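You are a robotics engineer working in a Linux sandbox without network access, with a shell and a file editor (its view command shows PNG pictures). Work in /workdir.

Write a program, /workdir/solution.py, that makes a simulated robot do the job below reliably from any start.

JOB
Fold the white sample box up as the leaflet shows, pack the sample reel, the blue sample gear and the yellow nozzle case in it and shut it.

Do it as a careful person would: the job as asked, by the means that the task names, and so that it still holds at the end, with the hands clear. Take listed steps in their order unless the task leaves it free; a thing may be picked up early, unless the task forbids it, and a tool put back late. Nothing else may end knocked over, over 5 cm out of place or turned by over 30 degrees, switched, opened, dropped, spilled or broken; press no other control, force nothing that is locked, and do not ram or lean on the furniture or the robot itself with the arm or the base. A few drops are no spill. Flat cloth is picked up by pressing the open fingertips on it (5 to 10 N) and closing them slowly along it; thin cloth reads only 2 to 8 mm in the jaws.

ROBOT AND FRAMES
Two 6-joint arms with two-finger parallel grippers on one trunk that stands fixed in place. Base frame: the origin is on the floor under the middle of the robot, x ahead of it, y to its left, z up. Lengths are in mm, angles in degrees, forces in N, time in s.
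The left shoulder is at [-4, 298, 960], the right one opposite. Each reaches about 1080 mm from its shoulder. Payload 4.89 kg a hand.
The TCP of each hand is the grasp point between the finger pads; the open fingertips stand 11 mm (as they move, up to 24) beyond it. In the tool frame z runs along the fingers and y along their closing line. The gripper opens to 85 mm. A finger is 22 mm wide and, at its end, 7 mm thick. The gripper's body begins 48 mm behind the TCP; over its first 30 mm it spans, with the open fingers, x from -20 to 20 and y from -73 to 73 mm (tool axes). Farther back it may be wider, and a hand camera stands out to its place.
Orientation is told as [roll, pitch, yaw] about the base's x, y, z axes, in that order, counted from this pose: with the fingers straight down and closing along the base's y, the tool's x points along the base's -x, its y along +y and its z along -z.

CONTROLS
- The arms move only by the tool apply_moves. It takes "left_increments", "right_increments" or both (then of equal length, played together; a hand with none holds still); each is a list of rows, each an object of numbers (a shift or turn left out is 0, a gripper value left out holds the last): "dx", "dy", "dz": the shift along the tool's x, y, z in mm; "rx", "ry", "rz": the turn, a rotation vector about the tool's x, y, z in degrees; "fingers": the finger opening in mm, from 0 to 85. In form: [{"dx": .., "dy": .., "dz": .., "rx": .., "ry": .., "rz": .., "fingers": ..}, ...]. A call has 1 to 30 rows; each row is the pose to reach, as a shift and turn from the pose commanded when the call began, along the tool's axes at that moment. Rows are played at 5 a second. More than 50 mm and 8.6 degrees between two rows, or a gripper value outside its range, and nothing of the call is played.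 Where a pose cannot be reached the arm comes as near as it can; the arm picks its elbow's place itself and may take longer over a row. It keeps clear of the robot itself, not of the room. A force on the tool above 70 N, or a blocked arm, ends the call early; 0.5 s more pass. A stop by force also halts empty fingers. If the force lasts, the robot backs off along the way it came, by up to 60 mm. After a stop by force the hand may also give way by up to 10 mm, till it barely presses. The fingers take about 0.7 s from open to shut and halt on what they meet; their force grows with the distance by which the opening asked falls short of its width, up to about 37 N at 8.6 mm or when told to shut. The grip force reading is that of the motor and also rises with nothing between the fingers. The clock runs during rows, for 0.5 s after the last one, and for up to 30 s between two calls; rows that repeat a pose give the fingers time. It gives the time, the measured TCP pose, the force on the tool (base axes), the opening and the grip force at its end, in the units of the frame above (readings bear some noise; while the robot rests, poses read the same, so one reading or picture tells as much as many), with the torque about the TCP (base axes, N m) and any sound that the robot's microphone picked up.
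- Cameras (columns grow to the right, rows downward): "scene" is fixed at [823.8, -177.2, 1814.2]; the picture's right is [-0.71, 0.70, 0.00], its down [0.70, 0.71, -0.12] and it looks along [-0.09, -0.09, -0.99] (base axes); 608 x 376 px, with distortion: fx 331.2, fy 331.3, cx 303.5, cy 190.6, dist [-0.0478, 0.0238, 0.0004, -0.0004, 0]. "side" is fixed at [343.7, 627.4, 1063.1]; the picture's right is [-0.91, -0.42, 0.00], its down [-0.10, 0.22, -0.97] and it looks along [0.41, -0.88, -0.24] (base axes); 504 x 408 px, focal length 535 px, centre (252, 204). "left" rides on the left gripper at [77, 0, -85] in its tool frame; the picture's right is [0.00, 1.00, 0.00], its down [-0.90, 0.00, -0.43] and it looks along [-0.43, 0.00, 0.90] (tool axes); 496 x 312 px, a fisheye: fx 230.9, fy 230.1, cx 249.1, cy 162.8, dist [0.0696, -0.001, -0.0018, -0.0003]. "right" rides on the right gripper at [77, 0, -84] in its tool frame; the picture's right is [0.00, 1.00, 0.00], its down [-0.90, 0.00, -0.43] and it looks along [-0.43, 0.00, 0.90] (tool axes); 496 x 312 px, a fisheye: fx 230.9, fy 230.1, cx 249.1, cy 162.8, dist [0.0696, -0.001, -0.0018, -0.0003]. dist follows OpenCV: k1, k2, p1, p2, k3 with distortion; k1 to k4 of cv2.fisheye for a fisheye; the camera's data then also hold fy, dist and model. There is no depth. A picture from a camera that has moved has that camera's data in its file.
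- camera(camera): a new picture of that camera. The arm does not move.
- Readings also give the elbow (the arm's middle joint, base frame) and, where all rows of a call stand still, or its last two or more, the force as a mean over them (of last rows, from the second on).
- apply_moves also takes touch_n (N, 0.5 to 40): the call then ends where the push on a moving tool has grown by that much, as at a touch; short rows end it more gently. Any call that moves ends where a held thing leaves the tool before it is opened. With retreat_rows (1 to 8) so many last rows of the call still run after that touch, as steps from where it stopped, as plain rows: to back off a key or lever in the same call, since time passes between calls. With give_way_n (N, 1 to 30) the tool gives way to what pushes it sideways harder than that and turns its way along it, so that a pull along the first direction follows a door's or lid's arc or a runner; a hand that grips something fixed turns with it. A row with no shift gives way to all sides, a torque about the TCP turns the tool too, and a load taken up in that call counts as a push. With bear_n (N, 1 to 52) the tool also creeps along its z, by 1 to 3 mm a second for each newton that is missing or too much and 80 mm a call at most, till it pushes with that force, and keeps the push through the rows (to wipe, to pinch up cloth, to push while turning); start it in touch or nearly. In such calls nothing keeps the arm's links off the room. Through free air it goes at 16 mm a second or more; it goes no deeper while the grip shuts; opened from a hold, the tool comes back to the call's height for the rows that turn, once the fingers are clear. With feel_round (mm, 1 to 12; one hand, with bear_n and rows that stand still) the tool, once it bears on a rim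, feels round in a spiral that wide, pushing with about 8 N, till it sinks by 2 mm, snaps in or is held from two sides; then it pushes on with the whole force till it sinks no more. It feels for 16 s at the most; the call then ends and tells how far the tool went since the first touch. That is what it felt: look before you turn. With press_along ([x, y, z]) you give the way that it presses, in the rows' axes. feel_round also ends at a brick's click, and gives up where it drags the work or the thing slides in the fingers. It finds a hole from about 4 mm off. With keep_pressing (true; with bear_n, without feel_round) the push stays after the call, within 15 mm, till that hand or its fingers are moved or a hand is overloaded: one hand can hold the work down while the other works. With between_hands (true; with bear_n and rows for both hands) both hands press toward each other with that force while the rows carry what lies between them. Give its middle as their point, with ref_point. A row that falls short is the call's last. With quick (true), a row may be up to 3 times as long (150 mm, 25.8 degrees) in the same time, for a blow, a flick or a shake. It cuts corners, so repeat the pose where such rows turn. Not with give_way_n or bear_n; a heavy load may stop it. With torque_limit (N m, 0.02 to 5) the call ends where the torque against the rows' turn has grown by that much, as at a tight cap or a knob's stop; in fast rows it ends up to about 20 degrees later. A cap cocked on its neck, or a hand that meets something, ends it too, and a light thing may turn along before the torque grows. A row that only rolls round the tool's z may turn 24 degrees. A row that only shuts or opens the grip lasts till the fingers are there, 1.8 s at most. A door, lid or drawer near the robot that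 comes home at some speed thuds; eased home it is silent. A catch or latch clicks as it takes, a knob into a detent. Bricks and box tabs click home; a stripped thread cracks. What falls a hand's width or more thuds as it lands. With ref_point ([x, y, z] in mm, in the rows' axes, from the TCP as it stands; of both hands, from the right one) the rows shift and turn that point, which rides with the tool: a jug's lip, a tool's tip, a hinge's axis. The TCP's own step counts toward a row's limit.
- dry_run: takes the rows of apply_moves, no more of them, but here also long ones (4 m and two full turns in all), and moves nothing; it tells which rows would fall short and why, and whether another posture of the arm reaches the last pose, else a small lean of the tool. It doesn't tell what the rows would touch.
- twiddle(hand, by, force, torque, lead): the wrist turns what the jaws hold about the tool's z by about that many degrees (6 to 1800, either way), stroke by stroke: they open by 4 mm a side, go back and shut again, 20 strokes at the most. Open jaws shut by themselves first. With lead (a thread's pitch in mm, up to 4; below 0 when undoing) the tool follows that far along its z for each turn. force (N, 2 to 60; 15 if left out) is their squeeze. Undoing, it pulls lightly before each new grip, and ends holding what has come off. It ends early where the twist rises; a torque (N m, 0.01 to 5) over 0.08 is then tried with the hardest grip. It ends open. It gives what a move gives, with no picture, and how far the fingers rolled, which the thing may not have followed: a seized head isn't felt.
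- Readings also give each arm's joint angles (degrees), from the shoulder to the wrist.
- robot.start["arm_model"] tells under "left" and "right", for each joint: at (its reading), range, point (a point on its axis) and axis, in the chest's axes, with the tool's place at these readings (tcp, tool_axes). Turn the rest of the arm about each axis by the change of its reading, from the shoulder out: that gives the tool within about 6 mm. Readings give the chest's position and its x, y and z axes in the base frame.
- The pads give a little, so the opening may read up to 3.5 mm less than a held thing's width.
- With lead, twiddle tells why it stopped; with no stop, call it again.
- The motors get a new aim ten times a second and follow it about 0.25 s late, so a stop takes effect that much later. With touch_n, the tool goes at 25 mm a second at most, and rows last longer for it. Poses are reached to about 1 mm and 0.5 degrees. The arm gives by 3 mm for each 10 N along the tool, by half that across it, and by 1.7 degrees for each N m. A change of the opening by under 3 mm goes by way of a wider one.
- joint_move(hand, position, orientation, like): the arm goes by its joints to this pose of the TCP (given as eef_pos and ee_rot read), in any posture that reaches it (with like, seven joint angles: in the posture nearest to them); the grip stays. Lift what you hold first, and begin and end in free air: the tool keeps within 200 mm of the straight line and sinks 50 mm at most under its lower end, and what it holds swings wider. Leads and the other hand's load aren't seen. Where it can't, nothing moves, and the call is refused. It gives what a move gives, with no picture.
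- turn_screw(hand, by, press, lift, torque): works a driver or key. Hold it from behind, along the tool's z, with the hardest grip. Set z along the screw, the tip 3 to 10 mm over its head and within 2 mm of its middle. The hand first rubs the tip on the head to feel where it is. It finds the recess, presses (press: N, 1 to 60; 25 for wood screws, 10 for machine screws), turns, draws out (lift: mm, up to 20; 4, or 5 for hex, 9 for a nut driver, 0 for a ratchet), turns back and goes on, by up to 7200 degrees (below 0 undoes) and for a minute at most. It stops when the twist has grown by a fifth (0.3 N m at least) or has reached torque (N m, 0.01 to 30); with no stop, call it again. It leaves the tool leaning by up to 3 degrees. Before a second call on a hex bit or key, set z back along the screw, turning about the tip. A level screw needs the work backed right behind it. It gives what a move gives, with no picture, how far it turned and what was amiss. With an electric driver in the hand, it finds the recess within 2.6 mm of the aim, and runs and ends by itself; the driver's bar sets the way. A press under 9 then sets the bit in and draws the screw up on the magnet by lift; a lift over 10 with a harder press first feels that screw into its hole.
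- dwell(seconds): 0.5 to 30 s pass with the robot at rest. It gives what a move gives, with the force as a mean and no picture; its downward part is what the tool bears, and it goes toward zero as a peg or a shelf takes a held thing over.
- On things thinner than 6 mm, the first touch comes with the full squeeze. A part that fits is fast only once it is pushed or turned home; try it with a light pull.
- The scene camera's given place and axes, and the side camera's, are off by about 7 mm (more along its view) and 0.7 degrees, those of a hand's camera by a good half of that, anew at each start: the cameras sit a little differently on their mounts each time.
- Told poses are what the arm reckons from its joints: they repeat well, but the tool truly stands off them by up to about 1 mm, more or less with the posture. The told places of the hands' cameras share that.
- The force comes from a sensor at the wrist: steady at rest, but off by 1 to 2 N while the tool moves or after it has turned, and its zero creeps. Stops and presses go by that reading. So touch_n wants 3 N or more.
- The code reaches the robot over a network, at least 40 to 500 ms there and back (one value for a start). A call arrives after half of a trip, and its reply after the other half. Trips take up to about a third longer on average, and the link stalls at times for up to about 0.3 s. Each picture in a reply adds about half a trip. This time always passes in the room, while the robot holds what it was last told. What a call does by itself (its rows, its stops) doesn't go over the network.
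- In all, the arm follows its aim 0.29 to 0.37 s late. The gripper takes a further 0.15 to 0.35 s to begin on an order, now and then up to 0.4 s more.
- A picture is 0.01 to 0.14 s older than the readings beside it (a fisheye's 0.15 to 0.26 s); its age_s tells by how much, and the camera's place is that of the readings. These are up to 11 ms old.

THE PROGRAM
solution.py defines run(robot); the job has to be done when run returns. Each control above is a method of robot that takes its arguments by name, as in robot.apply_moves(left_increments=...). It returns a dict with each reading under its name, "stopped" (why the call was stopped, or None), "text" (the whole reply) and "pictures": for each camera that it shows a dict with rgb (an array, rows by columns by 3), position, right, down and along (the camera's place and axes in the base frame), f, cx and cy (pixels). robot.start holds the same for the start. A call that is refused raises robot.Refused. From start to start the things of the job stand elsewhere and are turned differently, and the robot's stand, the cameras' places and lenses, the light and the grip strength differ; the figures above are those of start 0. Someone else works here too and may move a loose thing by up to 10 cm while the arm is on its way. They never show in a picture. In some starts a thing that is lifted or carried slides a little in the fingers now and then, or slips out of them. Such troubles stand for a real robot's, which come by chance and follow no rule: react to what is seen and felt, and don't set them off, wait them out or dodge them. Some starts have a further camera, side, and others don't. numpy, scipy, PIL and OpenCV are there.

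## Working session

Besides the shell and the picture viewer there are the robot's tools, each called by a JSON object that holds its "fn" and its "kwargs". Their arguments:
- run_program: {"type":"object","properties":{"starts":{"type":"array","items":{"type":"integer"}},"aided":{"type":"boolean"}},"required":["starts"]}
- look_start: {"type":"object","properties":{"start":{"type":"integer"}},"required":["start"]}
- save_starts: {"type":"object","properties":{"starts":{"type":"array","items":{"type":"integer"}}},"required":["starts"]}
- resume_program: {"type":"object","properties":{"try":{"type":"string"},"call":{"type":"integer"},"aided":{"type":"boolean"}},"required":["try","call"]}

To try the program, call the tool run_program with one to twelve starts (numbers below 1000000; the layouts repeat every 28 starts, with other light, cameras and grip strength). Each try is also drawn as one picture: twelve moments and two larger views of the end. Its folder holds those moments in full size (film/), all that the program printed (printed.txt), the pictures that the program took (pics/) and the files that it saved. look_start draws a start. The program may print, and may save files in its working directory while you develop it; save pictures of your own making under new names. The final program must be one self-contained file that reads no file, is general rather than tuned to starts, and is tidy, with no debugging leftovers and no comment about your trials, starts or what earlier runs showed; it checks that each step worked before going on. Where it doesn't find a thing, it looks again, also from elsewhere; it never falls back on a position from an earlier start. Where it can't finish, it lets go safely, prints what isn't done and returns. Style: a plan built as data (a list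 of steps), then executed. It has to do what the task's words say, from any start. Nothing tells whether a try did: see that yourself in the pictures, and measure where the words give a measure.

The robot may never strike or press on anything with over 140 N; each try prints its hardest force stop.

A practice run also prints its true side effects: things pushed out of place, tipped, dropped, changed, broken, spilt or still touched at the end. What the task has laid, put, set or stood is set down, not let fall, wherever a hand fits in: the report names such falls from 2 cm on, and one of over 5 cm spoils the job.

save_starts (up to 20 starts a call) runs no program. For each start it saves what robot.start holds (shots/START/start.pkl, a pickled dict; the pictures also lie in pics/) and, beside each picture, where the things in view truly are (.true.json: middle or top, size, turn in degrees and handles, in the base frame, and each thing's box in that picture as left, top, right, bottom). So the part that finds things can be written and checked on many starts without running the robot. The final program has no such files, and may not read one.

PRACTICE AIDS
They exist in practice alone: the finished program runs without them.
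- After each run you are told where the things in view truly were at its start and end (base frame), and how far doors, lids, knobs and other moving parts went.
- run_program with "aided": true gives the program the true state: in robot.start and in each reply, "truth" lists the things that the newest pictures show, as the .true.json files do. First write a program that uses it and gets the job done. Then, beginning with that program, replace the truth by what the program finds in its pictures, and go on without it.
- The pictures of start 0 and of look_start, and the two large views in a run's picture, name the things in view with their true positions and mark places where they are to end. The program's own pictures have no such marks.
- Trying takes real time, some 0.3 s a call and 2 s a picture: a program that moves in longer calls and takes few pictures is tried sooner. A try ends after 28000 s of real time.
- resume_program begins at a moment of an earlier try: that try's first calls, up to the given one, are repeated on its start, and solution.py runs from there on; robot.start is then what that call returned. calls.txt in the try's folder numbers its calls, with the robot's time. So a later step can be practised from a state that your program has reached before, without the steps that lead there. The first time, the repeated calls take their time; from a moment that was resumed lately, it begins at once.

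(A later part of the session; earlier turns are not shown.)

```bash
cd /workdir && W=220 ./lg 042:84 14 15 | head -80; cat src/70_prepare.py
```

```text
STEP 14 call 254 t=530.9 tip the box onto its lid  
 LOOK 258 left 1146/1174 err x+0.6 y-0.2 z-0.0 yaw+0.4 
 [260] move_by_side:74<tip_box:214 L[-81.0,-0.0,24.4]F[-0.2,-0.4,0.2]w35.9 |
 [261] grip<move_by_side:76 L[-81.0,0.1,24.3]F[0.1,-0.2,0.1]w1.9 |
 [262] move_by_side:78<tip_box:214 L[-80.9,31.1,63.9]F[-1.3,-1.6,1.2]w1.9 | box[713,93,786,-1,40]
 [263] grip<move_by_side:79 L[-80.9,31.1,63.1]F[-0.7,-0.6,-1.8]w35.9 |
 [264] move_by_side:80<tip_box:214 L[-81.3,60.0,97.2]F[-0.7,-0.5,-2.7]w35.9 |
 LOOK 268 left 1035/1069 err x+0.9 y+0.2 z-0.0 yaw+0.4 
STEP 15 call 268 t=560.8 fold in the flap  
 [270] travel<hold R[-0.4,145.9,85.3]F[-1.2,0.1,-1.5]w0.0 | box[736,270,741,-22,0]
 [271] travel<hover L[15.7,269.8,195.2]F[1.3,-1.4,-5.5]w0.0 | BW=37
 LOOK 273 failed 166/651
 LOOK 273 failed 107/624
 LOOK 275 failed 12/63
 LOOK 275 failed 102/563
 [276] back_off:43<recover:62 R[-1.1,145.5,105.6]F[-1.5,0.6,-2.6]w0.0 |
 [277] back_off:44<recover:62 R[-0.6,125.6,139.5]F[-1.1,-0.1,-2.4]w0.0 |
 LOOK 282 failed 134/918
 LOOK 282 failed 184/1122
 LOOK 284 failed 0/0
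 LOOK 284 failed 73/630
 LOOK 289 failed 136/923
 LOOK 289 failed 130/1086
 LOOK 291 failed 0/0
 LOOK 291 failed 73/641
 LOOK 296 failed 133/924
 LOOK 296 failed 123/1098
 LOOK 298 failed 0/58
 LOOK 298 failed 75/650
FAILED fold in the flap
# ---------------------------------------------------------------- steps: getting ready

BLANK_MIDDLE = vec(0, 40, 0)
EASY_X = 700                         # up to here the raised hands reach with any yaw


def find_blank(job):
    """Find the flat blank and the table's edge, from other places if need be."""
    arms = job.arms
    arms.mounts.clear()
    slack = {"x": 20, "y": 20, "z": 30, "yaw": 5}
    for spread in (0, 150, 150):
        if spread:
            arms.shift(LEFT, vec(0, spread, 30))
        shots = arms.shoot("scene", *HANDS)
        for shot in shots:
            box = fit_box(search_box({**FLAT, "z": 0, "tipped": 0}, shot, span(615, 890, 25)), [shot], slack)
            if well_seen(box, [shot], 0.75):
                job.box = fit_box(box, shots, slack, calibrate=True)
                job.edge = find_table_edge(job.box, shots)
                return
    raise StepFailed("the flat box is nowhere to be seen")


def in_the_way(job, sample):
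    """Whether the sample lies on the blank or where the blank is going to slide."""
    start = np.concatenate(box_rims(job.box))
    end = start + job.work_place() + BLANK_MIDDLE - job.to_base(BLANK_MIDDLE)
    swept = cv2.convexHull(np.float32(np.r_[start, end])[:, :2].copy())
    return cv2.pointPolygonTest(swept, tuple(job.samples[sample].centre[:2]), True) > -(sample.length / 2 + 6)


def clear_the_way(job):
    job.stand_by(LEFT)
    for _ in range(len(SAMPLES) + 2):
        survey(job, SAMPLES)
        obstacle = next((sample for sample in SAMPLES if in_the_way(job, sample)), None)
        if obstacle is None:
            return
        pick_up(job, obstacle)
        park(job, obstacle)
    raise StepFailed("a sample still lies in the blank's way")


def calibrate_cameras(job):
    """Feel how high the table is, then see the blank from several sides with each hand and correct the
    cameras' mounts till the views agree."""
    arms, shots = job.arms, []
    find_blank(job)
    job.travel(RIGHT, tip_pose(job.to_base(70 * Z), UPRIGHT, 0))
    if not arms.shift(RIGHT, -95 * Z, step=4, touch_n=3):
        raise StepFailed("the fingers did not reach the card")
    job.box["z"] += job.tip(RIGHT)[2] - CARD
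    x, y, z = np.minimum(job.to_base(BLANK_MIDDLE), (EASY_X, np.inf, np.inf))
    for hand in (RIGHT, LEFT):
        for yaw, height in (80, 130), (80, 250), (-80, 250), (-80, 130), (0, VIEW_HEIGHT):
            job.travel(hand, tip_pose(vec(x, y, z + height), attitude(yaw), 0))
            shots += arms.shoot(hand)
        job.stand_by(hand)
    job.box = fit_box(job.box, shots + arms.shoot("scene"), {"x": 10, "y": 10, "yaw": 3}, calibrate=True)
    if not all(well_seen(job.box, [shot], 0.85) for shot in shots):
        raise StepFailed("the views of the blank do not agree")


def move_by_side(job, yaw, stations):
    """Pinch an upright side with the left hand, turned by yaw, and take the box through these states."""
    arms, x = job.arms, -HALF_WIDTH if "near side" in job.folded else HALF_WIDTH

    def astride(box, z, opening):
        origin, axes = floor_frame(box)
        return tip_pose(origin + axes @ (x, 0, z), axes @ attitude(yaw), opening)

    job.travel(LEFT, astride(job.box, 70, 36), 150)
    if arms.go(LEFT, astride(job.box, 25, 36), step=5, touch_n=4):
        raise StepFailed("the fingers do not get astride the side")
    arms.grip(LEFT, 0)
    job.box.update(stations[-1])
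    arms.go(LEFT, *[astride({**job.box, **station}, 24, 0) for station in stations], step=20)
    arms.grip(LEFT, 36)
    arms.go(LEFT, astride(job.box, 70, 36), step=15)
    job.rise(LEFT, 150)


def slide_to_work_place(job):
    twist = -wrap(job.box["yaw"])
    middle = job.work_place() + BLANK_MIDDLE
    pivot = middle - 20 * X * (abs(twist) > 50)
    move_by_side(job, np.copysign(90, twist),
                 [dict(zip("xy", place - turn(Z, yaw) @ BLANK_MIDDLE), yaw=yaw)
                  for place, yaw in [(pivot, yaw) for yaw in span(-twist, 0, 7)] + [(middle, 0)]])


def bring_to_work_place(job):
    job.placed = False
    job.let_go()
    for _ in range(4):
        job.look(LEFT, BLANK_MIDDLE[1])
        if job.misplacement() < 1:
            job.placed = True
            return
        job.stand_by(RIGHT)
        slide_to_work_place(job)
    raise StepFailed("the box does not follow the fingers")
```

```bash
cd /workdir && wc -l src/*.py && cat src/10_base.py src/20*.py
```

```text
   94 src/10_base.py
   80 src/20_model.py
   75 src/30_shot.py
  151 src/40_findbox.py
   66 src/45_finditems.py
  110 src/50_arms.py
  150 src/60_job.py
  112 src/65_samples.py
  105 src/70_prepare.py
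  219 src/75_fold.py
   84 src/80_pack.py
   83 src/90_plan.py
 1329 total
"""Fold the white sample box, pack the reel, the gear and the nozzle case, and shut it.

Box frame: the origin lies on the table under the middle of the box's floor, y points
toward the lid, z up.  Lengths are in mm, angles in degrees, forces in N.
"""
import re
from collections import namedtuple
from functools import cached_property
from itertools import product

import cv2
import numpy as np
from scipy.ndimage import gaussian_filter, map_coordinates
from scipy.spatial.transform import Rotation

# ---------------------------------------------------------------- geometry

X, Y, Z = np.eye(3)
LEFT, RIGHT = HANDS = ("left", "right")
FINGERS_DOWN = np.diag([-1.0, 1.0, -1.0])
Pose = namedtuple("Pose", "position axes opening")


def vec(*values):
    return np.array(values, float)


def sind(angle):
    return np.sin(np.radians(angle))


def cosd(angle):
    return np.cos(np.radians(angle))


def wrap(angle, period=360):
    return (angle + period / 2) % period - period / 2


def turn(axis, angle=1.0):
    return Rotation.from_rotvec(np.radians(angle) * np.asarray(axis, float)).as_matrix()


def rotation_vector(matrix):
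    return Rotation.from_matrix(matrix).as_rotvec(degrees=True)


def unit(vector):
    return vector / (np.linalg.norm(vector) + 1e-9)


def span(start, stop, step):
    """Evenly spaced values from start to stop, both included, at most step apart."""
    return np.linspace(start, stop, int(np.ceil(abs(stop - start) / step)) + 1)


class StepFailed(Exception):
    """A step did not have the effect that it should have."""


def attitude(yaw=0, toward=Y, lean=0):
    """Tool axes: fingers down, turned by yaw, then with the wrist leaned toward a direction."""
    return turn(np.cross(Z, toward), lean) @ turn(Z, yaw) @ FINGERS_DOWN


def tip_length(opening):
    """How far the fingertips stand beyond the TCP."""
    return np.sqrt(57.5 ** 2 - (min(opening, 85) / 2 - 5.7) ** 2) - 33


def tip_pose(point, axes, opening, at=(0, 0)):
    """The pose that puts the spot at (tool x, y) of the fingertips on a point."""
    return Pose(point - axes @ (*at, tip_length(opening)), axes, opening)


def tip_of(pose, at=(0, 0)):
    return pose.position + pose.axes @ (*at, tip_length(pose.opening))


def shifted(pose, by):
    return pose._replace(position=pose.position + by)


def hand_spheres(position, axes, opening):
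    """A hand's bulk as (centre, radius) pairs."""
    tip = tip_length(opening)
    spheres = [(0, 0, z, 48) for z in range(-130, -290, -30)] + [(0, 0, -90, 36), (84, 0, -98, 28)]
    for side in (-1, 1):
        spheres += [(0, side * (opening / 2 + 4), tip - back, 14) for back in (5, 15, 25, 35)]
        spheres += [(0, side * (opening / 2 + 16), tip - 52, 22), (0, side * (opening / 4 + 30), -55, 27),
                    (0, side * 45, -78, 28)]
    return [(position + axes @ sphere[:3], sphere[3]) for sphere in spheres]


# ---------------------------------------------------------------- the box

Panel = namedtuple("Panel", "parent outward hinge corners")
HALF_WIDTH, HALF_DEPTH, HEIGHT, LID_LENGTH, CARD = 81.0, 69.5, 53.0, 132.0, 1.5


def symmetric(*corners):
    return [(x, y) for x, y in corners] + [(-x, y) for x, y in reversed(corners)]


def cutting_pattern():
    """The flat blank: each panel's parent, the way it points, its crease and its corners."""
    panels = {
        "floor": Panel(None, Y, 0, symmetric((81, -69.5), (81, 69.5))),
        "front wall": Panel("floor", -Y, 69.5, symmetric((81, -69.5), (81, -122.7))),
        "wall top": Panel("front wall", -Y, 122.7, symmetric((79, -122.7), (79, -127.6))),
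        "inner wall": Panel("wall top", -Y, 127.6, symmetric((79, -127.6), (76, -180))),
        "back wall": Panel("floor", Y, 69.5, symmetric((81, 69.5), (81, 122.5))),
        "lid": Panel("back wall", Y, 122.5, symmetric((77.5, 122.5), (77.5, 254.6))),
        "flap": Panel("lid", Y, 254.6, symmetric((72.5, 254.6), (62, 301))),
    }
    side = [(81, -67.2), (134.3, -67.2), (134.3, 67.2), (81, 67.2)]
    front_ear = [(82.5, -67.2), (82.5, -128), (123, -128), (133, -108), (133, -67.2)]
    back_ear = [(82.5, 67.2), (82.5, 125.5), (123, 125.5), (133, 105.5), (133, 67.2)]
    wing = [(77.5, 127.5), (91, 132), (100, 139), (111, 153), (123.5, 178.5), (123.5, 232.5), (77.5, 250)]
    for name, sign in (("near", -1), ("far", 1)):
        mirror = vec(sign, 1)
        panels[name + " side"] = Panel("floor", sign * X, 81, side * mirror)
        panels[name + " front ear"] = Panel(name + " side", -Y, 67.2, front_ear * mirror)
        panels[name + " back ear"] = Panel(name + " side", Y, 67.2, back_ear * mirror)
        panels[name + " wing"] = Panel("lid", sign * X, 77.5, wing * mirror)
    return panels


def rim_points(corners, spacing=5):
    """Points all round a flat polygon."""
    corners = np.c_[corners, np.zeros(len(corners))]
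    return np.concatenate([np.linspace(a, b, int(np.linalg.norm(b - a) / spacing) + 1, endpoint=False)
                           for a, b in zip(corners, np.roll(corners, -1, axis=0))])


def is_cut(name, point):
    """Whether a point of a panel's rim lies on a cut edge rather than beside another panel."""
    return all(cv2.pointPolygonTest(np.float32(panel.corners), tuple(point[:2]), True) < -3
               for other, panel in PANELS.items() if other != name)


PANELS = cutting_pattern()
RIMS = {name: rim_points(panel.corners) for name, panel in PANELS.items()}
OWNER = np.array([name for name, rim in RIMS.items() for _ in rim])
CUT = np.array([is_cut(name, point) for name, rim in RIMS.items() for point in rim])
FLAT = dict.fromkeys(list(PANELS)[1:], 0.0)


def box_frame(box):
    """Origin and axes of a box, which is a dict of x, y, z, yaw, tipped and each panel's fold angle."""
    return vec(box["x"], box["y"], box["z"]), turn(Z, box["yaw"])


def hinged(shift, axes, panel, angle):
    """A frame turned about a panel's crease."""
    crease = panel.outward * panel.hinge
    fold = turn((panel.outward[1], -panel.outward[0], 0), angle)
    return shift + axes @ (crease - fold @ crease), axes @ fold


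def floor_frame(box):
    """Origin and axes of the floor.  Tipped from 0 to 1, the box rocks from its floor onto its back wall and lid."""
    return hinged(*box_frame(box), PANELS["back wall"], -box["tipped"] * box["back wall"])


def box_rims(box):
    """The rim points of every panel in the base frame."""
    origin, axes = floor_frame(box)
    placed = {"floor": (origin + Z, axes)}
    for name in FLAT:
        placed[name] = hinged(*placed[PANELS[name].parent], PANELS[name], box[name])
    return [RIMS[name] @ axes.T + shift for name, (shift, axes) in placed.items()]
```

```bash
cd /workdir && cat src/30*.py src/40*.py src/45*.py src/50*.py
```

```text
# ---------------------------------------------------------------- pictures

class Shot:
    """One picture with its camera.  mount is the camera's error (shift, turn) in its own axes."""

    def __init__(self, name, picture, mount, hands):
        self.name, self.picture, self.mount, self.hands = name, picture, mount, hands
        self.rgb = np.asarray(picture["rgb"], np.float32)
        smooth = cv2.GaussianBlur(self.rgb, (0, 0), 0.7)
        self.tint = np.median(((smooth + 1) / (smooth.mean(axis=2, keepdims=True) + 1))[smooth[..., 1] > 35], axis=0)
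        balanced = smooth / self.tint
        self.brightness = balanced[..., 1] + 15
        self.warmth = cv2.GaussianBlur(balanced @ np.float32([0.5, 0.5, -1]), (0, 0), 0.6)

    def place(self, mount=None):
        mount = self.mount if mount is None else mount
        axes = np.array([self.picture[key] for key in ("right", "down", "along")], float).T
        return vec(*self.picture["position"]) + axes @ mount[:3], axes @ turn(mount[3:])

    def project(self, points, mount=None):
        position, axes = self.place(mount)
        x, y, z = np.moveaxis((points - position) @ axes, -1, 0)
        lens = self.picture
        k = np.r_[lens.get("dist", ()), np.zeros(5)]
        if lens.get("model") == "fisheye":
            radius = np.hypot(x, y) + 1e-9
            angle = np.arctan2(radius, z)
            scale = angle * np.polyval([k[3], k[2], k[1], k[0], 1], np.minimum(angle, 1.5) ** 2) / radius
            u, v = x * scale, y * scale
        else:
            x, y = x / np.maximum(z, 1), y / np.maximum(z, 1)
            r2 = np.minimum(x * x + y * y, 2)
            scale = np.polyval([k[4], k[1], k[0], 1], r2)
            u = x * scale + 2 * k[2] * x * y + k[3] * (r2 + 2 * x * x)
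            v = y * scale + 2 * k[3] * x * y + k[2] * (r2 + 2 * y * y)
        return np.stack([lens["f"] * u + lens["cx"], lens.get("fy", lens["f"]) * v + lens["cy"]], axis=-1)

    def sees(self, points):
        """Which points lie in the picture and are not hidden by a hand."""
        return self.read(self.clear, self.project(points)) > 0.99

    @cached_property
    def clear(self):
        mask = np.ones(self.warmth.shape, np.float32)
        position, axes = self.place()
        circle = np.array([(cosd(a), sind(a)) for a in range(0, 360, 30)])
        for centre, radius in self.hands:
            ray = centre - position
            if ray @ axes[:, 2] > 0:
                across = np.linalg.svd(ray[None])[2][1:]
                cv2.fillPoly(mask, [np.int32(self.project(centre + radius * circle @ across))], 0)
        return mask

    @staticmethod
    def read(image, pixels):
        return map_coordinates(image, [pixels[..., 1], pixels[..., 0]], order=1)

    def from_above(self, grid):
        """The colours at a grid of points, and where they are valid."""
        pixels = np.float32(self.project(grid))
        return cv2.remap(self.rgb, pixels, None, cv2.INTER_LINEAR), self.read(self.clear, pixels) > 0.99

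    def edges_from_above(self, grid):
        """At each point of a grid the way that the picture gets brighter, of length 1 at a clear edge."""
        colours, valid = self.from_above(grid)
        slope = np.dstack(np.gradient(gaussian_filter(np.log(colours[..., 0] + 10), 1)))
        slope[gaussian_filter(np.float32(valid), 1) < 0.99] = 0
        return slope / np.maximum(np.linalg.norm(slope, axis=2, keepdims=True), 0.1)


def level_grid(low, high, z, step):
    xs, ys = np.meshgrid(np.arange(low[0], high[0], step), np.arange(low[1], high[1], step), indexing="ij")
    return np.dstack([xs, ys, np.full(xs.shape, float(z))])


# ---------------------------------------------------------------- finding the box

Outline = namedtuple("Outline", "index pixel normal length offset strength")


def visible_edges(shot, rims):
    """Each rim point's pixel, normal and length; which are on the silhouette; which show the camera a cut edge."""
    camera, points = shot.place()[0], np.concatenate(rims)
    pixels = shot.project(points)
    columns, rows = np.int32(np.clip(pixels.round(), 0, np.array(shot.warmth.shape[::-1]) - 1)).T
    cover, visible = np.zeros(shot.warmth.shape, np.uint8), shot.read(shot.clear, pixels) > 0.99
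    tangents, facing = [], []
    for rim, loop in zip(rims, np.split(pixels, np.cumsum([len(rim) for rim in rims]))):
        shape = cv2.fillPoly(np.zeros_like(cover), [np.int32(np.clip(loop, -9999, 9999) * 16)], 1, shift=4)
        cover |= shape
        middle = rim.mean(axis=0)
        face = unit(np.cross(rim[0] - middle, rim[1] - middle))
        side = np.sign((camera - middle) @ face)
        visible &= (shape[rows, columns] == 0) | (side * (points - middle) @ face > -0.5)
        tangents.append(side * (np.roll(loop, 1, axis=0) - np.roll(loop, -1, axis=0)) / 2)
        outward, rays = np.cross(np.roll(rim, -1, axis=0) - rim, face), camera - rim
        facing.append((outward * rays).sum(axis=1)
                      > 0.7 * np.linalg.norm(outward, axis=1) * np.linalg.norm(rays, axis=1))
    tangents = np.concatenate(tangents)
    lengths = np.linalg.norm(tangents, axis=1) + 1e-9
    normals = tangents[:, ::-1] * (1, -1) / lengths[:, None]
    near_enough = shot.picture["f"] * CARD > 0.8 * np.linalg.norm(points - camera, axis=1)
    cut = visible & CUT & np.concatenate(facing) & near_enough
    beside = [shot.read(np.float32(cover), pixels + offset * normals) for offset in (-2.5, 2.5, 5)]
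    silhouette = visible & (beside[0] > 0.9) & (beside[1] + beside[2] < 0.1)
    return pixels, normals, lengths, silhouette, cut


def trace_outline(shot, rims, reach):
    """The visible points of the box's edges, each with the edge that the picture has within reach pixels."""
    pixels, normals, lengths, silhouette, cut = visible_edges(shot, rims)
    index = np.flatnonzero(silhouette | cut)
    offsets = np.arange(-reach - 3, reach + 3.1, 0.25)
    across = pixels[index, None] + offsets[:, None] * normals[index, None]
    brightness, warmth = shot.read(shot.brightness, across), shot.read(shot.warmth, across)
    cardness = (brightness + 3 * warmth) / brightness.mean(axis=1, keepdims=True)    # bright, or warm in shade
    brownness = warmth / (brightness + 1)
    step = cardness[:, 8:-16] - cardness[:, 16:-8]
    ridge = brownness[:, 12:-12] - np.maximum(brownness[:, :-24], brownness[:, 24:])
    evidence = np.maximum(cut[index, None] * ridge / 0.035, silhouette[index, None] * step / 0.15)
    return Outline(index, pixels[index], normals[index], lengths[index], offsets[12:-12][evidence.argmax(axis=1)],
                   np.clip(evidence.max(axis=1) - 0.4, 0, 1))


def outline_support(box, shots, panels=tuple(PANELS)):
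    """Lengths in pixels of the panels' edges that the pictures confirm, and of all that they should show."""
    rims = box_rims(box)
    outlines = [trace_outline(shot, rims, 1.5) for shot in shots]
    lengths = np.concatenate([line.length * np.isin(OWNER[line.index], panels) for line in outlines])
    return lengths @ np.concatenate([line.strength for line in outlines]), lengths.sum()


def agreement(box, shots):
    confirmed, expected = outline_support(box, shots)
    return confirmed - 0.85 * expected


def fit_box(box, shots, slack, calibrate=False, first_reach=14):
    """Lay the box's outline on the card edges.  slack says which values may change, and about how much.

    With calibrate the cameras' mounts are corrected as well, in place.
    """
    mounts = {shot.name: shot.mount for shot in shots} if calibrate else {}
    prior = np.r_[[box[key] for key in slack], np.zeros(6 * len(mounts))]
    values = np.concatenate([prior[:len(slack)], *mounts.values()])
    stiffness = np.r_[list(slack.values()), [5, 5, 5, 0.5, 0.5, 0.5] * len(mounts)] ** -2.0

    def unpack(numbers):
        return {**box, **dict(zip(slack, numbers))}, dict(zip(mounts, numbers[len(slack):].reshape(-1, 6)))

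    def misfit(numbers, outlines):
        trial, trial_mounts = unpack(numbers)
        points = np.concatenate(box_rims(trial))
        return np.concatenate([
            ((shot.project(points[line.index], trial_mounts.get(shot.name)) - line.pixel) * line.normal).sum(axis=1)
            - line.offset for shot, line in zip(shots, outlines)])

    for reach in np.geomspace(first_reach, 2.5, 6):
        rims = box_rims(box)
        outlines = [trace_outline(shot, rims, reach) for shot in shots]
        strength = np.concatenate([line.strength for line in outlines])
        error = misfit(values, outlines)
        slope = np.array([misfit(values + nudge, outlines) - error for nudge in 0.01 * np.eye(len(values))]) / 0.01
        change = np.zeros(len(values))
        for tolerance in np.geomspace(reach, reach / 4, 8):
            weighted = slope * 0.5 * strength / (1 + ((error + change @ slope) / tolerance) ** 2)
            change = -np.linalg.solve(weighted @ slope.T + np.diag(stiffness),
                                      weighted @ error + stiffness * (values - prior))
        values = values + change
        box, corrected = unpack(values)
        for name, mount in corrected.items():
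            mounts[name][:] = mount
    return box


def likeliest_angle(box, shots, panel):
    """The fold angle of a panel, up to about the present one, that explains the pictures best."""
    moving = [panel]
    for name in FLAT:
        moving += [name] * (PANELS[name].parent in moving)

    def score(angle):
        confirmed, expected = outline_support({**box, panel: angle}, shots, moving)
        return confirmed / (expected + 10) - 0.004 * abs(angle - box[panel])
    return max(np.arange(box[panel] + 10, -15, -2), key=score)


def search_box(box, shot, heights):
    """The box put where its plan view matches a picture best, on a table at one of these heights."""
    step, radius = 5, 66
    rims = box_rims({**box, "x": 0, "y": 0, "yaw": 0})
    patterns = {}
    for yaw in range(-180, 180, 4):
        cover = np.zeros((2 * radius + 1,) * 2, np.float32)
        for rim in rims:
            cv2.fillPoly(cover, [np.int32(((rim @ turn(Z, yaw).T)[:, 1::-1] / step + radius) * 16)], 1, shift=4)
        patterns[yaw] = np.dstack(np.gradient(gaussian_filter(cover, 0.7)))
    best_score, best = -np.inf, box
    for z in heights:
        grid = level_grid((0, -800), (1350, 800), z, step)
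        slope = shot.edges_from_above(grid)
        for yaw, pattern in patterns.items():
            _, score, _, (column, row) = cv2.minMaxLoc(cv2.matchTemplate(slope, pattern, cv2.TM_CCORR))
            if score > best_score:
                best_score, best = score, {**box, **dict(zip("xyz", grid[row + radius, column + radius])), "yaw": yaw}
    return best


def find_table_edge(box, shots):
    """The x of the table's front edge: the long straight step in brightness that all pictures agree on."""
    grid = level_grid((box["x"] - 400, -450), (box["x"] - 20, 450), box["z"], 2)
    votes = np.zeros(len(grid))
    for shot in shots:
        colours, valid = shot.from_above(grid)
        slope = np.gradient(gaussian_filter(np.log(colours.mean(axis=2) + 10), (0.7, 6)), axis=0)
        usable = gaussian_filter(np.float32(valid), (2, 6)) > 0.99
        share = (np.minimum(np.abs(slope) / 0.04, 1) ** 2 * usable).sum(axis=1) / (usable.sum(axis=1) + 50)
        votes += np.log(gaussian_filter(share, 1.5) + 0.15)
    return grid[np.argmax(votes), 0, 0]


def well_seen(box, shots, share):
    confirmed, expected = outline_support(box, shots)
    return confirmed > max(share * expected, 200)


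# ---------------------------------------------------------------- finding the samples

Sample = namedtuple("Sample", "name colour length width height round")
Sighting = namedtuple("Sighting", "centre yaw score")
REEL = Sample("reel", "red", 54, 54, 18, True)
GEAR = Sample("gear", "blue", 48, 48, 16, True)
CASE = Sample("nozzle case", "yellow", 50, 32, 17, False)
SAMPLES = (REEL, GEAR, CASE)


def colour_share(shot, grid, colour):
    """How clearly, from 0 to 1, each point of the grid has this colour."""
    colours, valid = shot.from_above(grid)
    red, green, blue = np.moveaxis(colours / shot.tint, -1, 0)
    reddish, yellowish = (red - green) / (red + green + 20), (green - blue) / (green + blue + 20)
    measure = {"red": reddish - 0.4 * np.abs(yellowish), "blue": -yellowish - 0.08,
               "yellow": yellowish - np.abs(reddish) - 0.04}[colour]
    return np.clip((measure - 0.03) / 0.08, 0, 1).astype(np.float32) * valid


def coloured_shape(sample, yaw, slant, radius=60):
    """The coloured part of a sample, laid on the level of its middle by a view with this slant."""
    if sample.round:
        rim = sample.width / 2 * np.array([(cosd(a), sind(a)) for a in range(0, 360, 10)])
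    else:
        rim = np.array(symmetric((1, -1), (1, 1))) * (sample.length / 2, sample.width / 2) @ turn(Z, yaw)[:2, :2].T
    top, bottom = (np.int32((rim + sign * slant * sample.height / 2 + radius)[:, ::-1] * 16) for sign in (1, -1))
    shape = np.zeros((2 * radius + 1,) * 2, np.float32)
    cv2.fillConvexPoly(shape, cv2.convexHull(np.r_[top, bottom]), 1, shift=4)
    if sample is REEL:    # only the winding under its black flange is red
        cv2.fillConvexPoly(shape, top, 0, shift=4)
    return gaussian_filter(shape, 1)


def spot_sample(sample, shot, table_z, low, high):
    """The best match for a sample within a rectangle of the table, or None."""
    level, camera = table_z + sample.height / 2, shot.place()[0]
    grid = level_grid(low, high, level, 2.5)
    share = colour_share(shot, grid, sample.colour)
    _, _, blobs, middles = cv2.connectedComponentsWithStats(np.uint8(gaussian_filter(share, 1) > 0.4))
    best = None
    for blob in 1 + np.argsort(-blobs[1:, cv2.CC_STAT_AREA])[:4]:
        middle = grid[int(middles[blob, 1]), int(middles[blob, 0])]
        slant = (middle - camera)[:2] / (camera[2] - level)
        if blobs[blob, cv2.CC_STAT_AREA] < 12 or np.linalg.norm(slant) > 2.5:
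            continue
        patch = level_grid(middle - 95, middle + 95, level, 1)
        share = colour_share(shot, patch, sample.colour)
        for yaw in [0] if sample.round else range(-90, 90, 3):
            match = cv2.matchTemplate(share, coloured_shape(sample, yaw, slant), cv2.TM_CCORR_NORMED)
            _, score, _, (column, row) = cv2.minMaxLoc(match)
            if score > (best.score if best else 0.6):
                best = Sighting(patch[row + 60, column + 60], yaw, score)
    return best


def spot_flange(shot, floor_z, low, high):
    """The reel as seen from straight above, by the round edge of its black flange, or None."""
    grid, radius = level_grid(low, high, floor_z + REEL.height, 1), 31
    offsets = level_grid((-radius, -radius), (radius + 1, radius + 1), 0, 1)
    rim = np.dstack(np.gradient(np.float32(np.tanh(np.linalg.norm(offsets, axis=2) - REEL.width / 2))))
    rim /= np.linalg.norm(rim, axis=2).sum()
    _, score, _, (column, row) = cv2.minMaxLoc(cv2.matchTemplate(shot.edges_from_above(grid), rim, cv2.TM_CCORR))
    return Sighting(grid[row + radius, column + radius] - REEL.height / 2 * Z, 0, score) if score > 0.6 else None


# ---------------------------------------------------------------- the arms

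class Arms:
    """Plays paths of TCP poses (base frame) and keeps track of what the robot was last told."""

    def __init__(self, robot):
        self.robot = robot
        self.reading = robot.start
        self.aim = {hand: self.measured(hand) for hand in HANDS}
        self.mounts = {}
        self.clicks = 0

    def measured(self, hand):
        axes = Rotation.from_euler("xyz", self.reading[hand + "_ee_rot"], degrees=True).as_matrix() @ FINGERS_DOWN
        return Pose(vec(*self.reading[hand + "_eef_pos"]), axes, np.clip(self.reading[hand + "_width"], 0, 85))

    def force(self, hand):
        return vec(*self.reading[hand + "_force"])

    def note(self, reply):
        self.reading = reply
        self.clicks += str(reply.get("heard", "")).count("click")

    def wait(self, seconds):
        self.note(self.robot.dwell(seconds=seconds))

    def shoot(self, *cameras):
        self.wait(0.5)
        hands = [sphere for hand in HANDS for sphere in hand_spheres(*self.measured(hand))]
        return [Shot(name, self.robot.camera(camera=name)["pictures"][name],
                     self.mounts.setdefault(name, np.zeros(6)), hands) for name in cameras]

    def rows(self, paths, step):
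        """The paths cut into rows that the robot accepts."""
        rows, last = [], self.aim
        for goals in zip(*paths.values()):
            goals = dict(zip(paths, goals))
            shifts = {hand: goal.position - last[hand].position for hand, goal in goals.items()}
            turns = {hand: rotation_vector(last[hand].axes.T @ goal.axes) for hand, goal in goals.items()}
            count = 1 + int(max(max(np.linalg.norm(shifts[hand]) / step, np.linalg.norm(turns[hand]) / 8)
                                for hand in goals))
            for share in np.arange(1, count + 1) / count:
                rows.append({hand: Pose(last[hand].position + share * shifts[hand],
                                        last[hand].axes @ turn(turns[hand], share), goal.opening)
                             for hand, goal in goals.items()})
            last = goals
        return rows

    def increment(self, hand, pose):
        start = self.aim[hand]
        numbers = np.r_[(pose.position - start.position) @ start.axes,
                        rotation_vector(start.axes.T @ pose.axes), pose.opening]
        return dict(zip(("dx", "dy", "dz", "rx", "ry", "rz", "fingers"), map(float, numbers)))

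    def play(self, paths, step=40, carrying=False, **options):
        """Move the hands along their paths together.  Tells whether a touch ended the move."""
        rows, interruptions = self.rows(paths, step), 0
        while rows:
            batch, start = rows[:30], dict(self.aim)
            increments = {hand + "_increments": [self.increment(hand, row[hand]) for row in batch] for hand in paths}
            try:
                self.note(self.robot.apply_moves(**increments, **options))
            except self.robot.Refused as refusal:
                raise StepFailed(f"the move was refused ({refusal})")
            self.aim.update(batch[-1])
            reason = self.reading["stopped"] or ("out of reach" if "out of reach" in self.reading["text"] else "")
            if not reason:
                rows = rows[30:]
                continue
            number = re.search(r"row (\d+)", reason)
            reached = min(int(number.group(1)), len(batch)) - 1 if number else 0
            for hand in paths:
                self.aim[hand] = self.measured(hand)._replace(opening=batch[reached][hand].opening)
            if "touch_n" in options and "as much as was asked" in reason:
                for hand, pose in batch[reached].items():
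                    way = unit(batch[-1][hand].position - start[hand].position)
                    shortfall = (pose.position - self.aim[hand].position) @ way
                    self.aim[hand] = pose._replace(position=pose.position - shortfall * way)
                return True
            interruptions += 1
            if carrying or "left the tool" not in reason or interruptions > 6:
                raise StepFailed(reason)
            rows = rows[reached:]
        return False

    def go(self, hand, *poses, **options):
        return self.play({hand: poses}, **options)

    def shift(self, hand, by, **options):
        return self.go(hand, shifted(self.aim[hand], by), **options)

    def grip(self, hand, opening):
        """Set the fingers and return the opening that they reach."""
        self.go(hand, *[self.aim[hand]._replace(opening=opening)] * 3)
        return self.measured(hand).opening

    def press(self, hand, force, *poses, **options):
        """Push straight down with this force, on the spot and then along the poses."""
        down = (-Z @ self.aim[hand].axes).tolist()
        self.go(hand, *[self.aim[hand]] * 6, *poses, bear_n=force, press_along=down, **options)

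    def settle(self, hand):
        """In free air: draw the record of the hand's aim toward its measured pose."""
        aim, measured = self.aim[hand], self.measured(hand)
        gap = measured.position - aim.position
        share = 1.0 if np.linalg.norm(gap) > 2.5 else 0.4
        self.aim[hand] = Pose(aim.position + share * gap,
                              aim.axes @ turn(rotation_vector(aim.axes.T @ measured.axes), share), aim.opening)
```

```bash
cd /workdir && cat src/60*.py src/65*.py
```

```text
# ---------------------------------------------------------------- the work place

Hold = namedtuple("Hold", "hand y axes watch_y")
UPRIGHT = attitude()
OTHER = {LEFT: RIGHT, RIGHT: LEFT}
RIGHTMOST_Y = -390                   # farther right, the upright right arm may meet a wall
ARM_BASE = {LEFT: vec(60, 420, 0), RIGHT: vec(60, -420, 0)}
VIEW_HEIGHT = 195
VIEW_REACH = 870                     # from an arm's base, with the hand at that height
EDGE_TO_BOX = 100                    # the near side and wing stand out over the table's edge
WORK_Y = 75                          # both arms reach all of the box here
FREE_DEPTH = 220                     # farther from the table's edge, the leaflet may be in the way
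CORNER = 11                          # half the width of a fingertip


class Job:
    """What is known of the box, the table and the samples, and the moves that all steps share."""

    def __init__(self, robot):
        self.arms = Arms(robot)
        self.box = None
        self.edge = None
        self.placed = False
        self.holding = None
        self.watcher = None
        self.folded = set()
        self.samples = {}
        self.carried = None

    def to_base(self, point):
        origin, axes = box_frame(self.box)
        return origin + axes @ point

    def to_box(self, point):
        origin, axes = box_frame(self.box)
        return (point - origin) @ axes

    def work_place(self):
        return vec(self.edge + EDGE_TO_BOX, WORK_Y, self.box["z"])

    def misplacement(self):
        """How far the box is from the work place; below 1 it lies well."""
        x, y, _ = box_frame(self.box)[0] - self.work_place()
        return max(abs(x) / 10, abs(y) / 25, abs(wrap(self.box["yaw"])) / 3)

    def pose(self, point, axes=UPRIGHT, opening=0, at=(0, 0)):
        """The pose that puts the spot at (tool x, y) of the fingertips on a point of the box frame."""
        return tip_pose(self.to_base(point), box_frame(self.box)[1] @ axes, opening, at)

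    def tip(self, hand, at=(0, 0)):
        return self.to_box(tip_of(self.arms.measured(hand), at))

    def rise(self, hand, height, **options):
        if self.tip(hand)[2] < height - 5:
            self.arms.shift(hand, (height - self.tip(hand)[2]) * Z, **{"step": 25, **options})
        self.arms.settle(hand)

    def travel(self, hand, goal, height=100, **options):
        """Go to a pose through free air, with the fingertips at least this high on the way."""
        watcher, self.watcher = self.watcher, None
        if watcher == OTHER[hand]:
            self.stand_by(watcher)
        self.rise(hand, height, **options)
        start = self.arms.aim[hand]
        above = shifted(goal, max(self.box["z"] + height - tip_of(goal)[2], 0) * Z)
        detour = [shifted(pose, min(self.edge + FREE_DEPTH - pose.position[0], 0) * X) for pose in (start, above)]
        far = abs(goal.position[1] - start.position[1]) > 60
        self.arms.go(hand, *(detour if far else ()), above, goal, **options)
        self.arms.settle(hand)

    def hover(self, hand, x, y):
        base = ARM_BASE[hand]
        x = min(x, base[0] + np.sqrt(max(VIEW_REACH ** 2 - (y - base[1]) ** 2, 0)))
        self.travel(hand, tip_pose(vec(x, y, self.box["z"] + VIEW_HEIGHT), UPRIGHT, 0))

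    def stand_by(self, hand):
        y = WORK_Y + 405 if hand == LEFT else max(min(self.box["y"], WORK_Y) - 275, RIGHTMOST_Y)
        self.hover(hand, self.edge + EDGE_TO_BOX, y)

    def match_box(self, guess, shots, panel):
        """The box as the pictures show it, starting from a guess; None if they do not bear that out."""
        def refined(box):
            slack = {"x": 10, "y": 10, "yaw": 3, **{name: 3 for name in FLAT if box[name] not in (0, 90)}}
            fit = max((fit_box(box, shots, slack, first_reach=reach) for reach in (3, 6, 14)),
                      key=lambda fit: agreement(fit, shots))
            return fit, {**guess, **{key: fit[key] for key in ("x", "y", "yaw", panel) if key}}
        fit, box = refined(guess)
        if panel:
            fit, box = refined({**box, panel: likeliest_angle(fit, shots, panel)})
        return box if well_seen(fit, shots, 0.6) else None

    def guesses(self, shots):
        """Where the box may be, the likeliest first: as last seen, rocked over, or anywhere in the pictures."""
        yield self.box
        yield {**self.box, "tipped": 1 - self.box["tipped"]}
        for shot in self.arms.shoot("scene") + shots:
            yield fit_box(search_box(self.box, shot, [self.box["z"]]), [shot], {"x": 20, "y": 20, "yaw": 5})

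    def look(self, hand, y, panel=None):
        """Measure from above where the box lies and how far a panel is folded.  Returns the picture."""
        for _ in range(3):
            viewpoint = self.to_base(y * Y)
            self.hover(hand, min(viewpoint[0] + 15, self.edge + FREE_DEPTH), viewpoint[1])
            self.watcher = hand
            shots = self.arms.shoot(hand)
            box = next(filter(None, (self.match_box(guess, shots, panel) for guess in self.guesses(shots))), None)
            if box is None:
                break
            self.box.update(box)
            if self.placed and self.misplacement() > 3:
                raise StepFailed("the box has moved from its place")
            if np.linalg.norm(self.to_base(y * Y) - viewpoint) < 25:
                return shots[0]
        raise StepFailed("the box does not look as it should")

    def confirm(self, hand, y, panel, angle, tolerance):
        """Check by sight that a panel is folded to about this angle."""
        self.box[panel] = angle
        self.look(hand, y, panel)
        if self.box[panel] < angle - tolerance:
            raise StepFailed(f"the {panel} stands at {self.box[panel]:.0f} degrees instead of about {angle}")

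    def let_go(self):
        if self.holding:
            hand, self.holding = self.holding.hand, None
            self.arms.shift(hand, 35 * Z)
            self.arms.settle(hand)
            self.stand_by(hand)

    def hold(self, hold):
        """See that the box is pinned to the table in this way.  Returns the free hand."""
        hand, free = hold.hand, OTHER[hold.hand]
        if self.holding is hold and self.arms.force(hand)[2] > 15:
            return free
        self.let_go()
        self.stand_by(free)
        self.travel(hand, self.pose((0, hold.y, 85), hold.axes))
        self.look(free, hold.watch_y)
        self.arms.go(hand, self.pose((0, hold.y, 75), hold.axes))
        self.arms.shift(hand, -85 * Z, step=5, touch_n=4)
        if self.tip(hand)[2] > 12:
            raise StepFailed("the holding hand met something above the card")
        self.arms.press(hand, 30, keep_pressing=True)
        self.look(free, hold.watch_y)
        if np.linalg.norm(self.tip(hand)[:2] - (0, hold.y)) > 10:
            raise StepFailed("the box is not held at the right spot")
        self.holding = hold
        return free


# ---------------------------------------------------------------- handling the samples

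WRIST_REACH = 890                    # from the arm's base, seen from above
ROOM_Y = -570                        # there may be a wall to the right of this
CARRY_HEIGHT = 30
OVER_WALLS = HEIGHT + 18
SURVEY_SPOTS = [(130, -330), (250, -380), (20, -350), (150, -80)]    # depth from the table's edge, base y


def survey(job, samples):
    """Look over the table, from one place after another, till these samples are seen clearly."""
    found = {}
    for depth, y in SURVEY_SPOTS:
        job.hover(RIGHT, job.edge + depth, y)
        for shot, sample in product(job.arms.shoot(RIGHT, "scene"), samples):
            seen = spot_sample(sample, shot, job.box["z"], (job.edge - 20, -680), (job.edge + 650, 350))
            if seen and (sample not in found or seen.score > found[sample].score):
                found[sample] = seen
        if all(sample in found and found[sample].score > 0.8 for sample in samples):
            break
    job.samples.update(found)
    for sample in samples:
        if sample not in found:
            raise StepFailed(f"the {sample.name} is nowhere to be seen")


def grasp_pose(job, sample):
    """The most upright grip that is within reach and clear of the wall, the box and the other samples."""
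    seen = job.samples[sample]
    others = [other.centre for kind, other in job.samples.items() if kind is not sample]
    walls = np.concatenate(box_rims(job.box))
    walls = walls[walls[:, 2] > job.box["z"] + 15]
    handy = np.degrees(np.arctan2(seen.centre[1], seen.centre[0] - 300))
    room = min(ROOM_Y, seen.centre[1] - 75)

    def awkwardness(grip):
        (yaw, width), lean = grip
        axes = turn(Z, yaw) @ attitude(0, X, lean)
        wrist, camera = seen.centre - 266 * axes[:, 2], seen.centre + axes @ (85, 0, -120)
        forearm_y = 0.82 * seen.centre[1] - 246 + 0.82 * (wrist - seen.centre)[1]
        excess = [np.linalg.norm((wrist - ARM_BASE[RIGHT])[:2]) - WRIST_REACH, room - forearm_y, room + 30 - camera[1]]
        for side in (-1, 1):
            finger = seen.centre + side * (width / 2 + 18) * axes[:, 1]
            excess += [room + 30 - finger[1]] + [50 - np.linalg.norm(finger - other) for other in others]
            excess += [35 - np.linalg.norm((walls - finger)[:, :2], axis=1).min(initial=99)]
        return (np.maximum(excess, 0).sum() + 0.5 * abs(lean) + 0.04 * abs(yaw - handy)
                + 3 * (lean != 0 or width != sample.width))

    if sample.round:
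        grips = [(yaw, sample.width) for yaw in range(-120, 61, 10)]
    else:
        grips = [(handy + wrap(seen.yaw + quarter - handy, 180), width)
                 for quarter, width in ((0, sample.width), (90, sample.length))]
    (yaw, width), lean = min(product(grips, range(-36, 37, 3)), key=awkwardness)
    lowest = vec(*seen.centre[:2], job.box["z"] + 4 + CORNER * sind(abs(lean)))
    return tip_pose(lowest, turn(Z, yaw) @ attitude(0, X, lean), width)


def take(job, sample, grasp, play):
    """Come down on the sample with the fingers this much wider than it, grip it and lift it a little."""
    arms, astride = job.arms, grasp._replace(opening=grasp.opening + play)
    job.travel(RIGHT, shifted(astride, 65 * Z))
    arms.go(RIGHT, astride, step=5, touch_n=4)
    if arms.measured(RIGHT).position[2] > grasp.position[2] + 5:
        raise StepFailed(f"the fingers met something on the way down to the {sample.name}")
    if abs(arms.grip(RIGHT, 0) - grasp.opening) > 4:
        raise StepFailed(f"the {sample.name} is not squarely in the fingers")
    job.carried = sample
    job.rise(RIGHT, CARRY_HEIGHT, carrying=True)


def pick_up(job, sample):
    """Look at the sample from close by and take it off the table.  Returns the grip."""
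    for _ in range(5):
        expected, grasp = job.samples[sample].centre, grasp_pose(job, sample)
        job.travel(RIGHT, shifted(grasp, 105 * Z + 35 * grasp.axes[:, 0])._replace(opening=80))
        seen = spot_sample(sample, job.arms.shoot(RIGHT)[0], job.box["z"], expected - 150, expected + 150)
        if seen is None:
            survey(job, [sample])
            continue
        job.samples[sample] = seen
        if np.linalg.norm(seen.centre - expected) < 12:
            grasp = grasp_pose(job, sample)
            take(job, sample, grasp, 26)
            return grasp
    raise StepFailed(f"the {sample.name} cannot be made out from close by")


def set_down(job, sample, highest):
    """Lower the held sample till it stands, let go and draw the hand out."""
    arms = job.arms
    touched = arms.shift(RIGHT, -(job.tip(RIGHT)[2] + 12) * Z, step=3, touch_n=3, carrying=True)
    if not touched or job.tip(RIGHT)[2] > highest:
        raise StepFailed(f"the {sample.name} found no place to stand")
    arms.grip(RIGHT, arms.measured(RIGHT).opening + 9)
    job.carried = None
    job.samples[sample] = job.samples[sample]._replace(centre=job.to_base((*job.tip(RIGHT)[:2], sample.height / 2)))
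    job.rise(RIGHT, 100)


def park(job, sample):
    """Put the held sample on a free spot that is easy to reach."""
    others = [other.centre for kind, other in job.samples.items() if kind is not sample]
    obstacles = np.vstack(others + box_rims(job.box))
    spots = level_grid((job.edge + 60, RIGHTMOST_Y), (job.edge + FREE_DEPTH + 1, -240), job.box["z"], 10).reshape(-1, 3)
    spot = max(spots, key=lambda spot: np.linalg.norm(obstacles - spot, axis=1).min())
    over_box = job.folded and job.tip(RIGHT)[1] > -HALF_DEPTH - 40
    job.travel(RIGHT, tip_pose(spot + CARRY_HEIGHT * Z, job.arms.aim[RIGHT].axes, 0),
               OVER_WALLS if over_box else CARRY_HEIGHT, step=25, carrying=True)
    set_down(job, sample, CARRY_HEIGHT)
```

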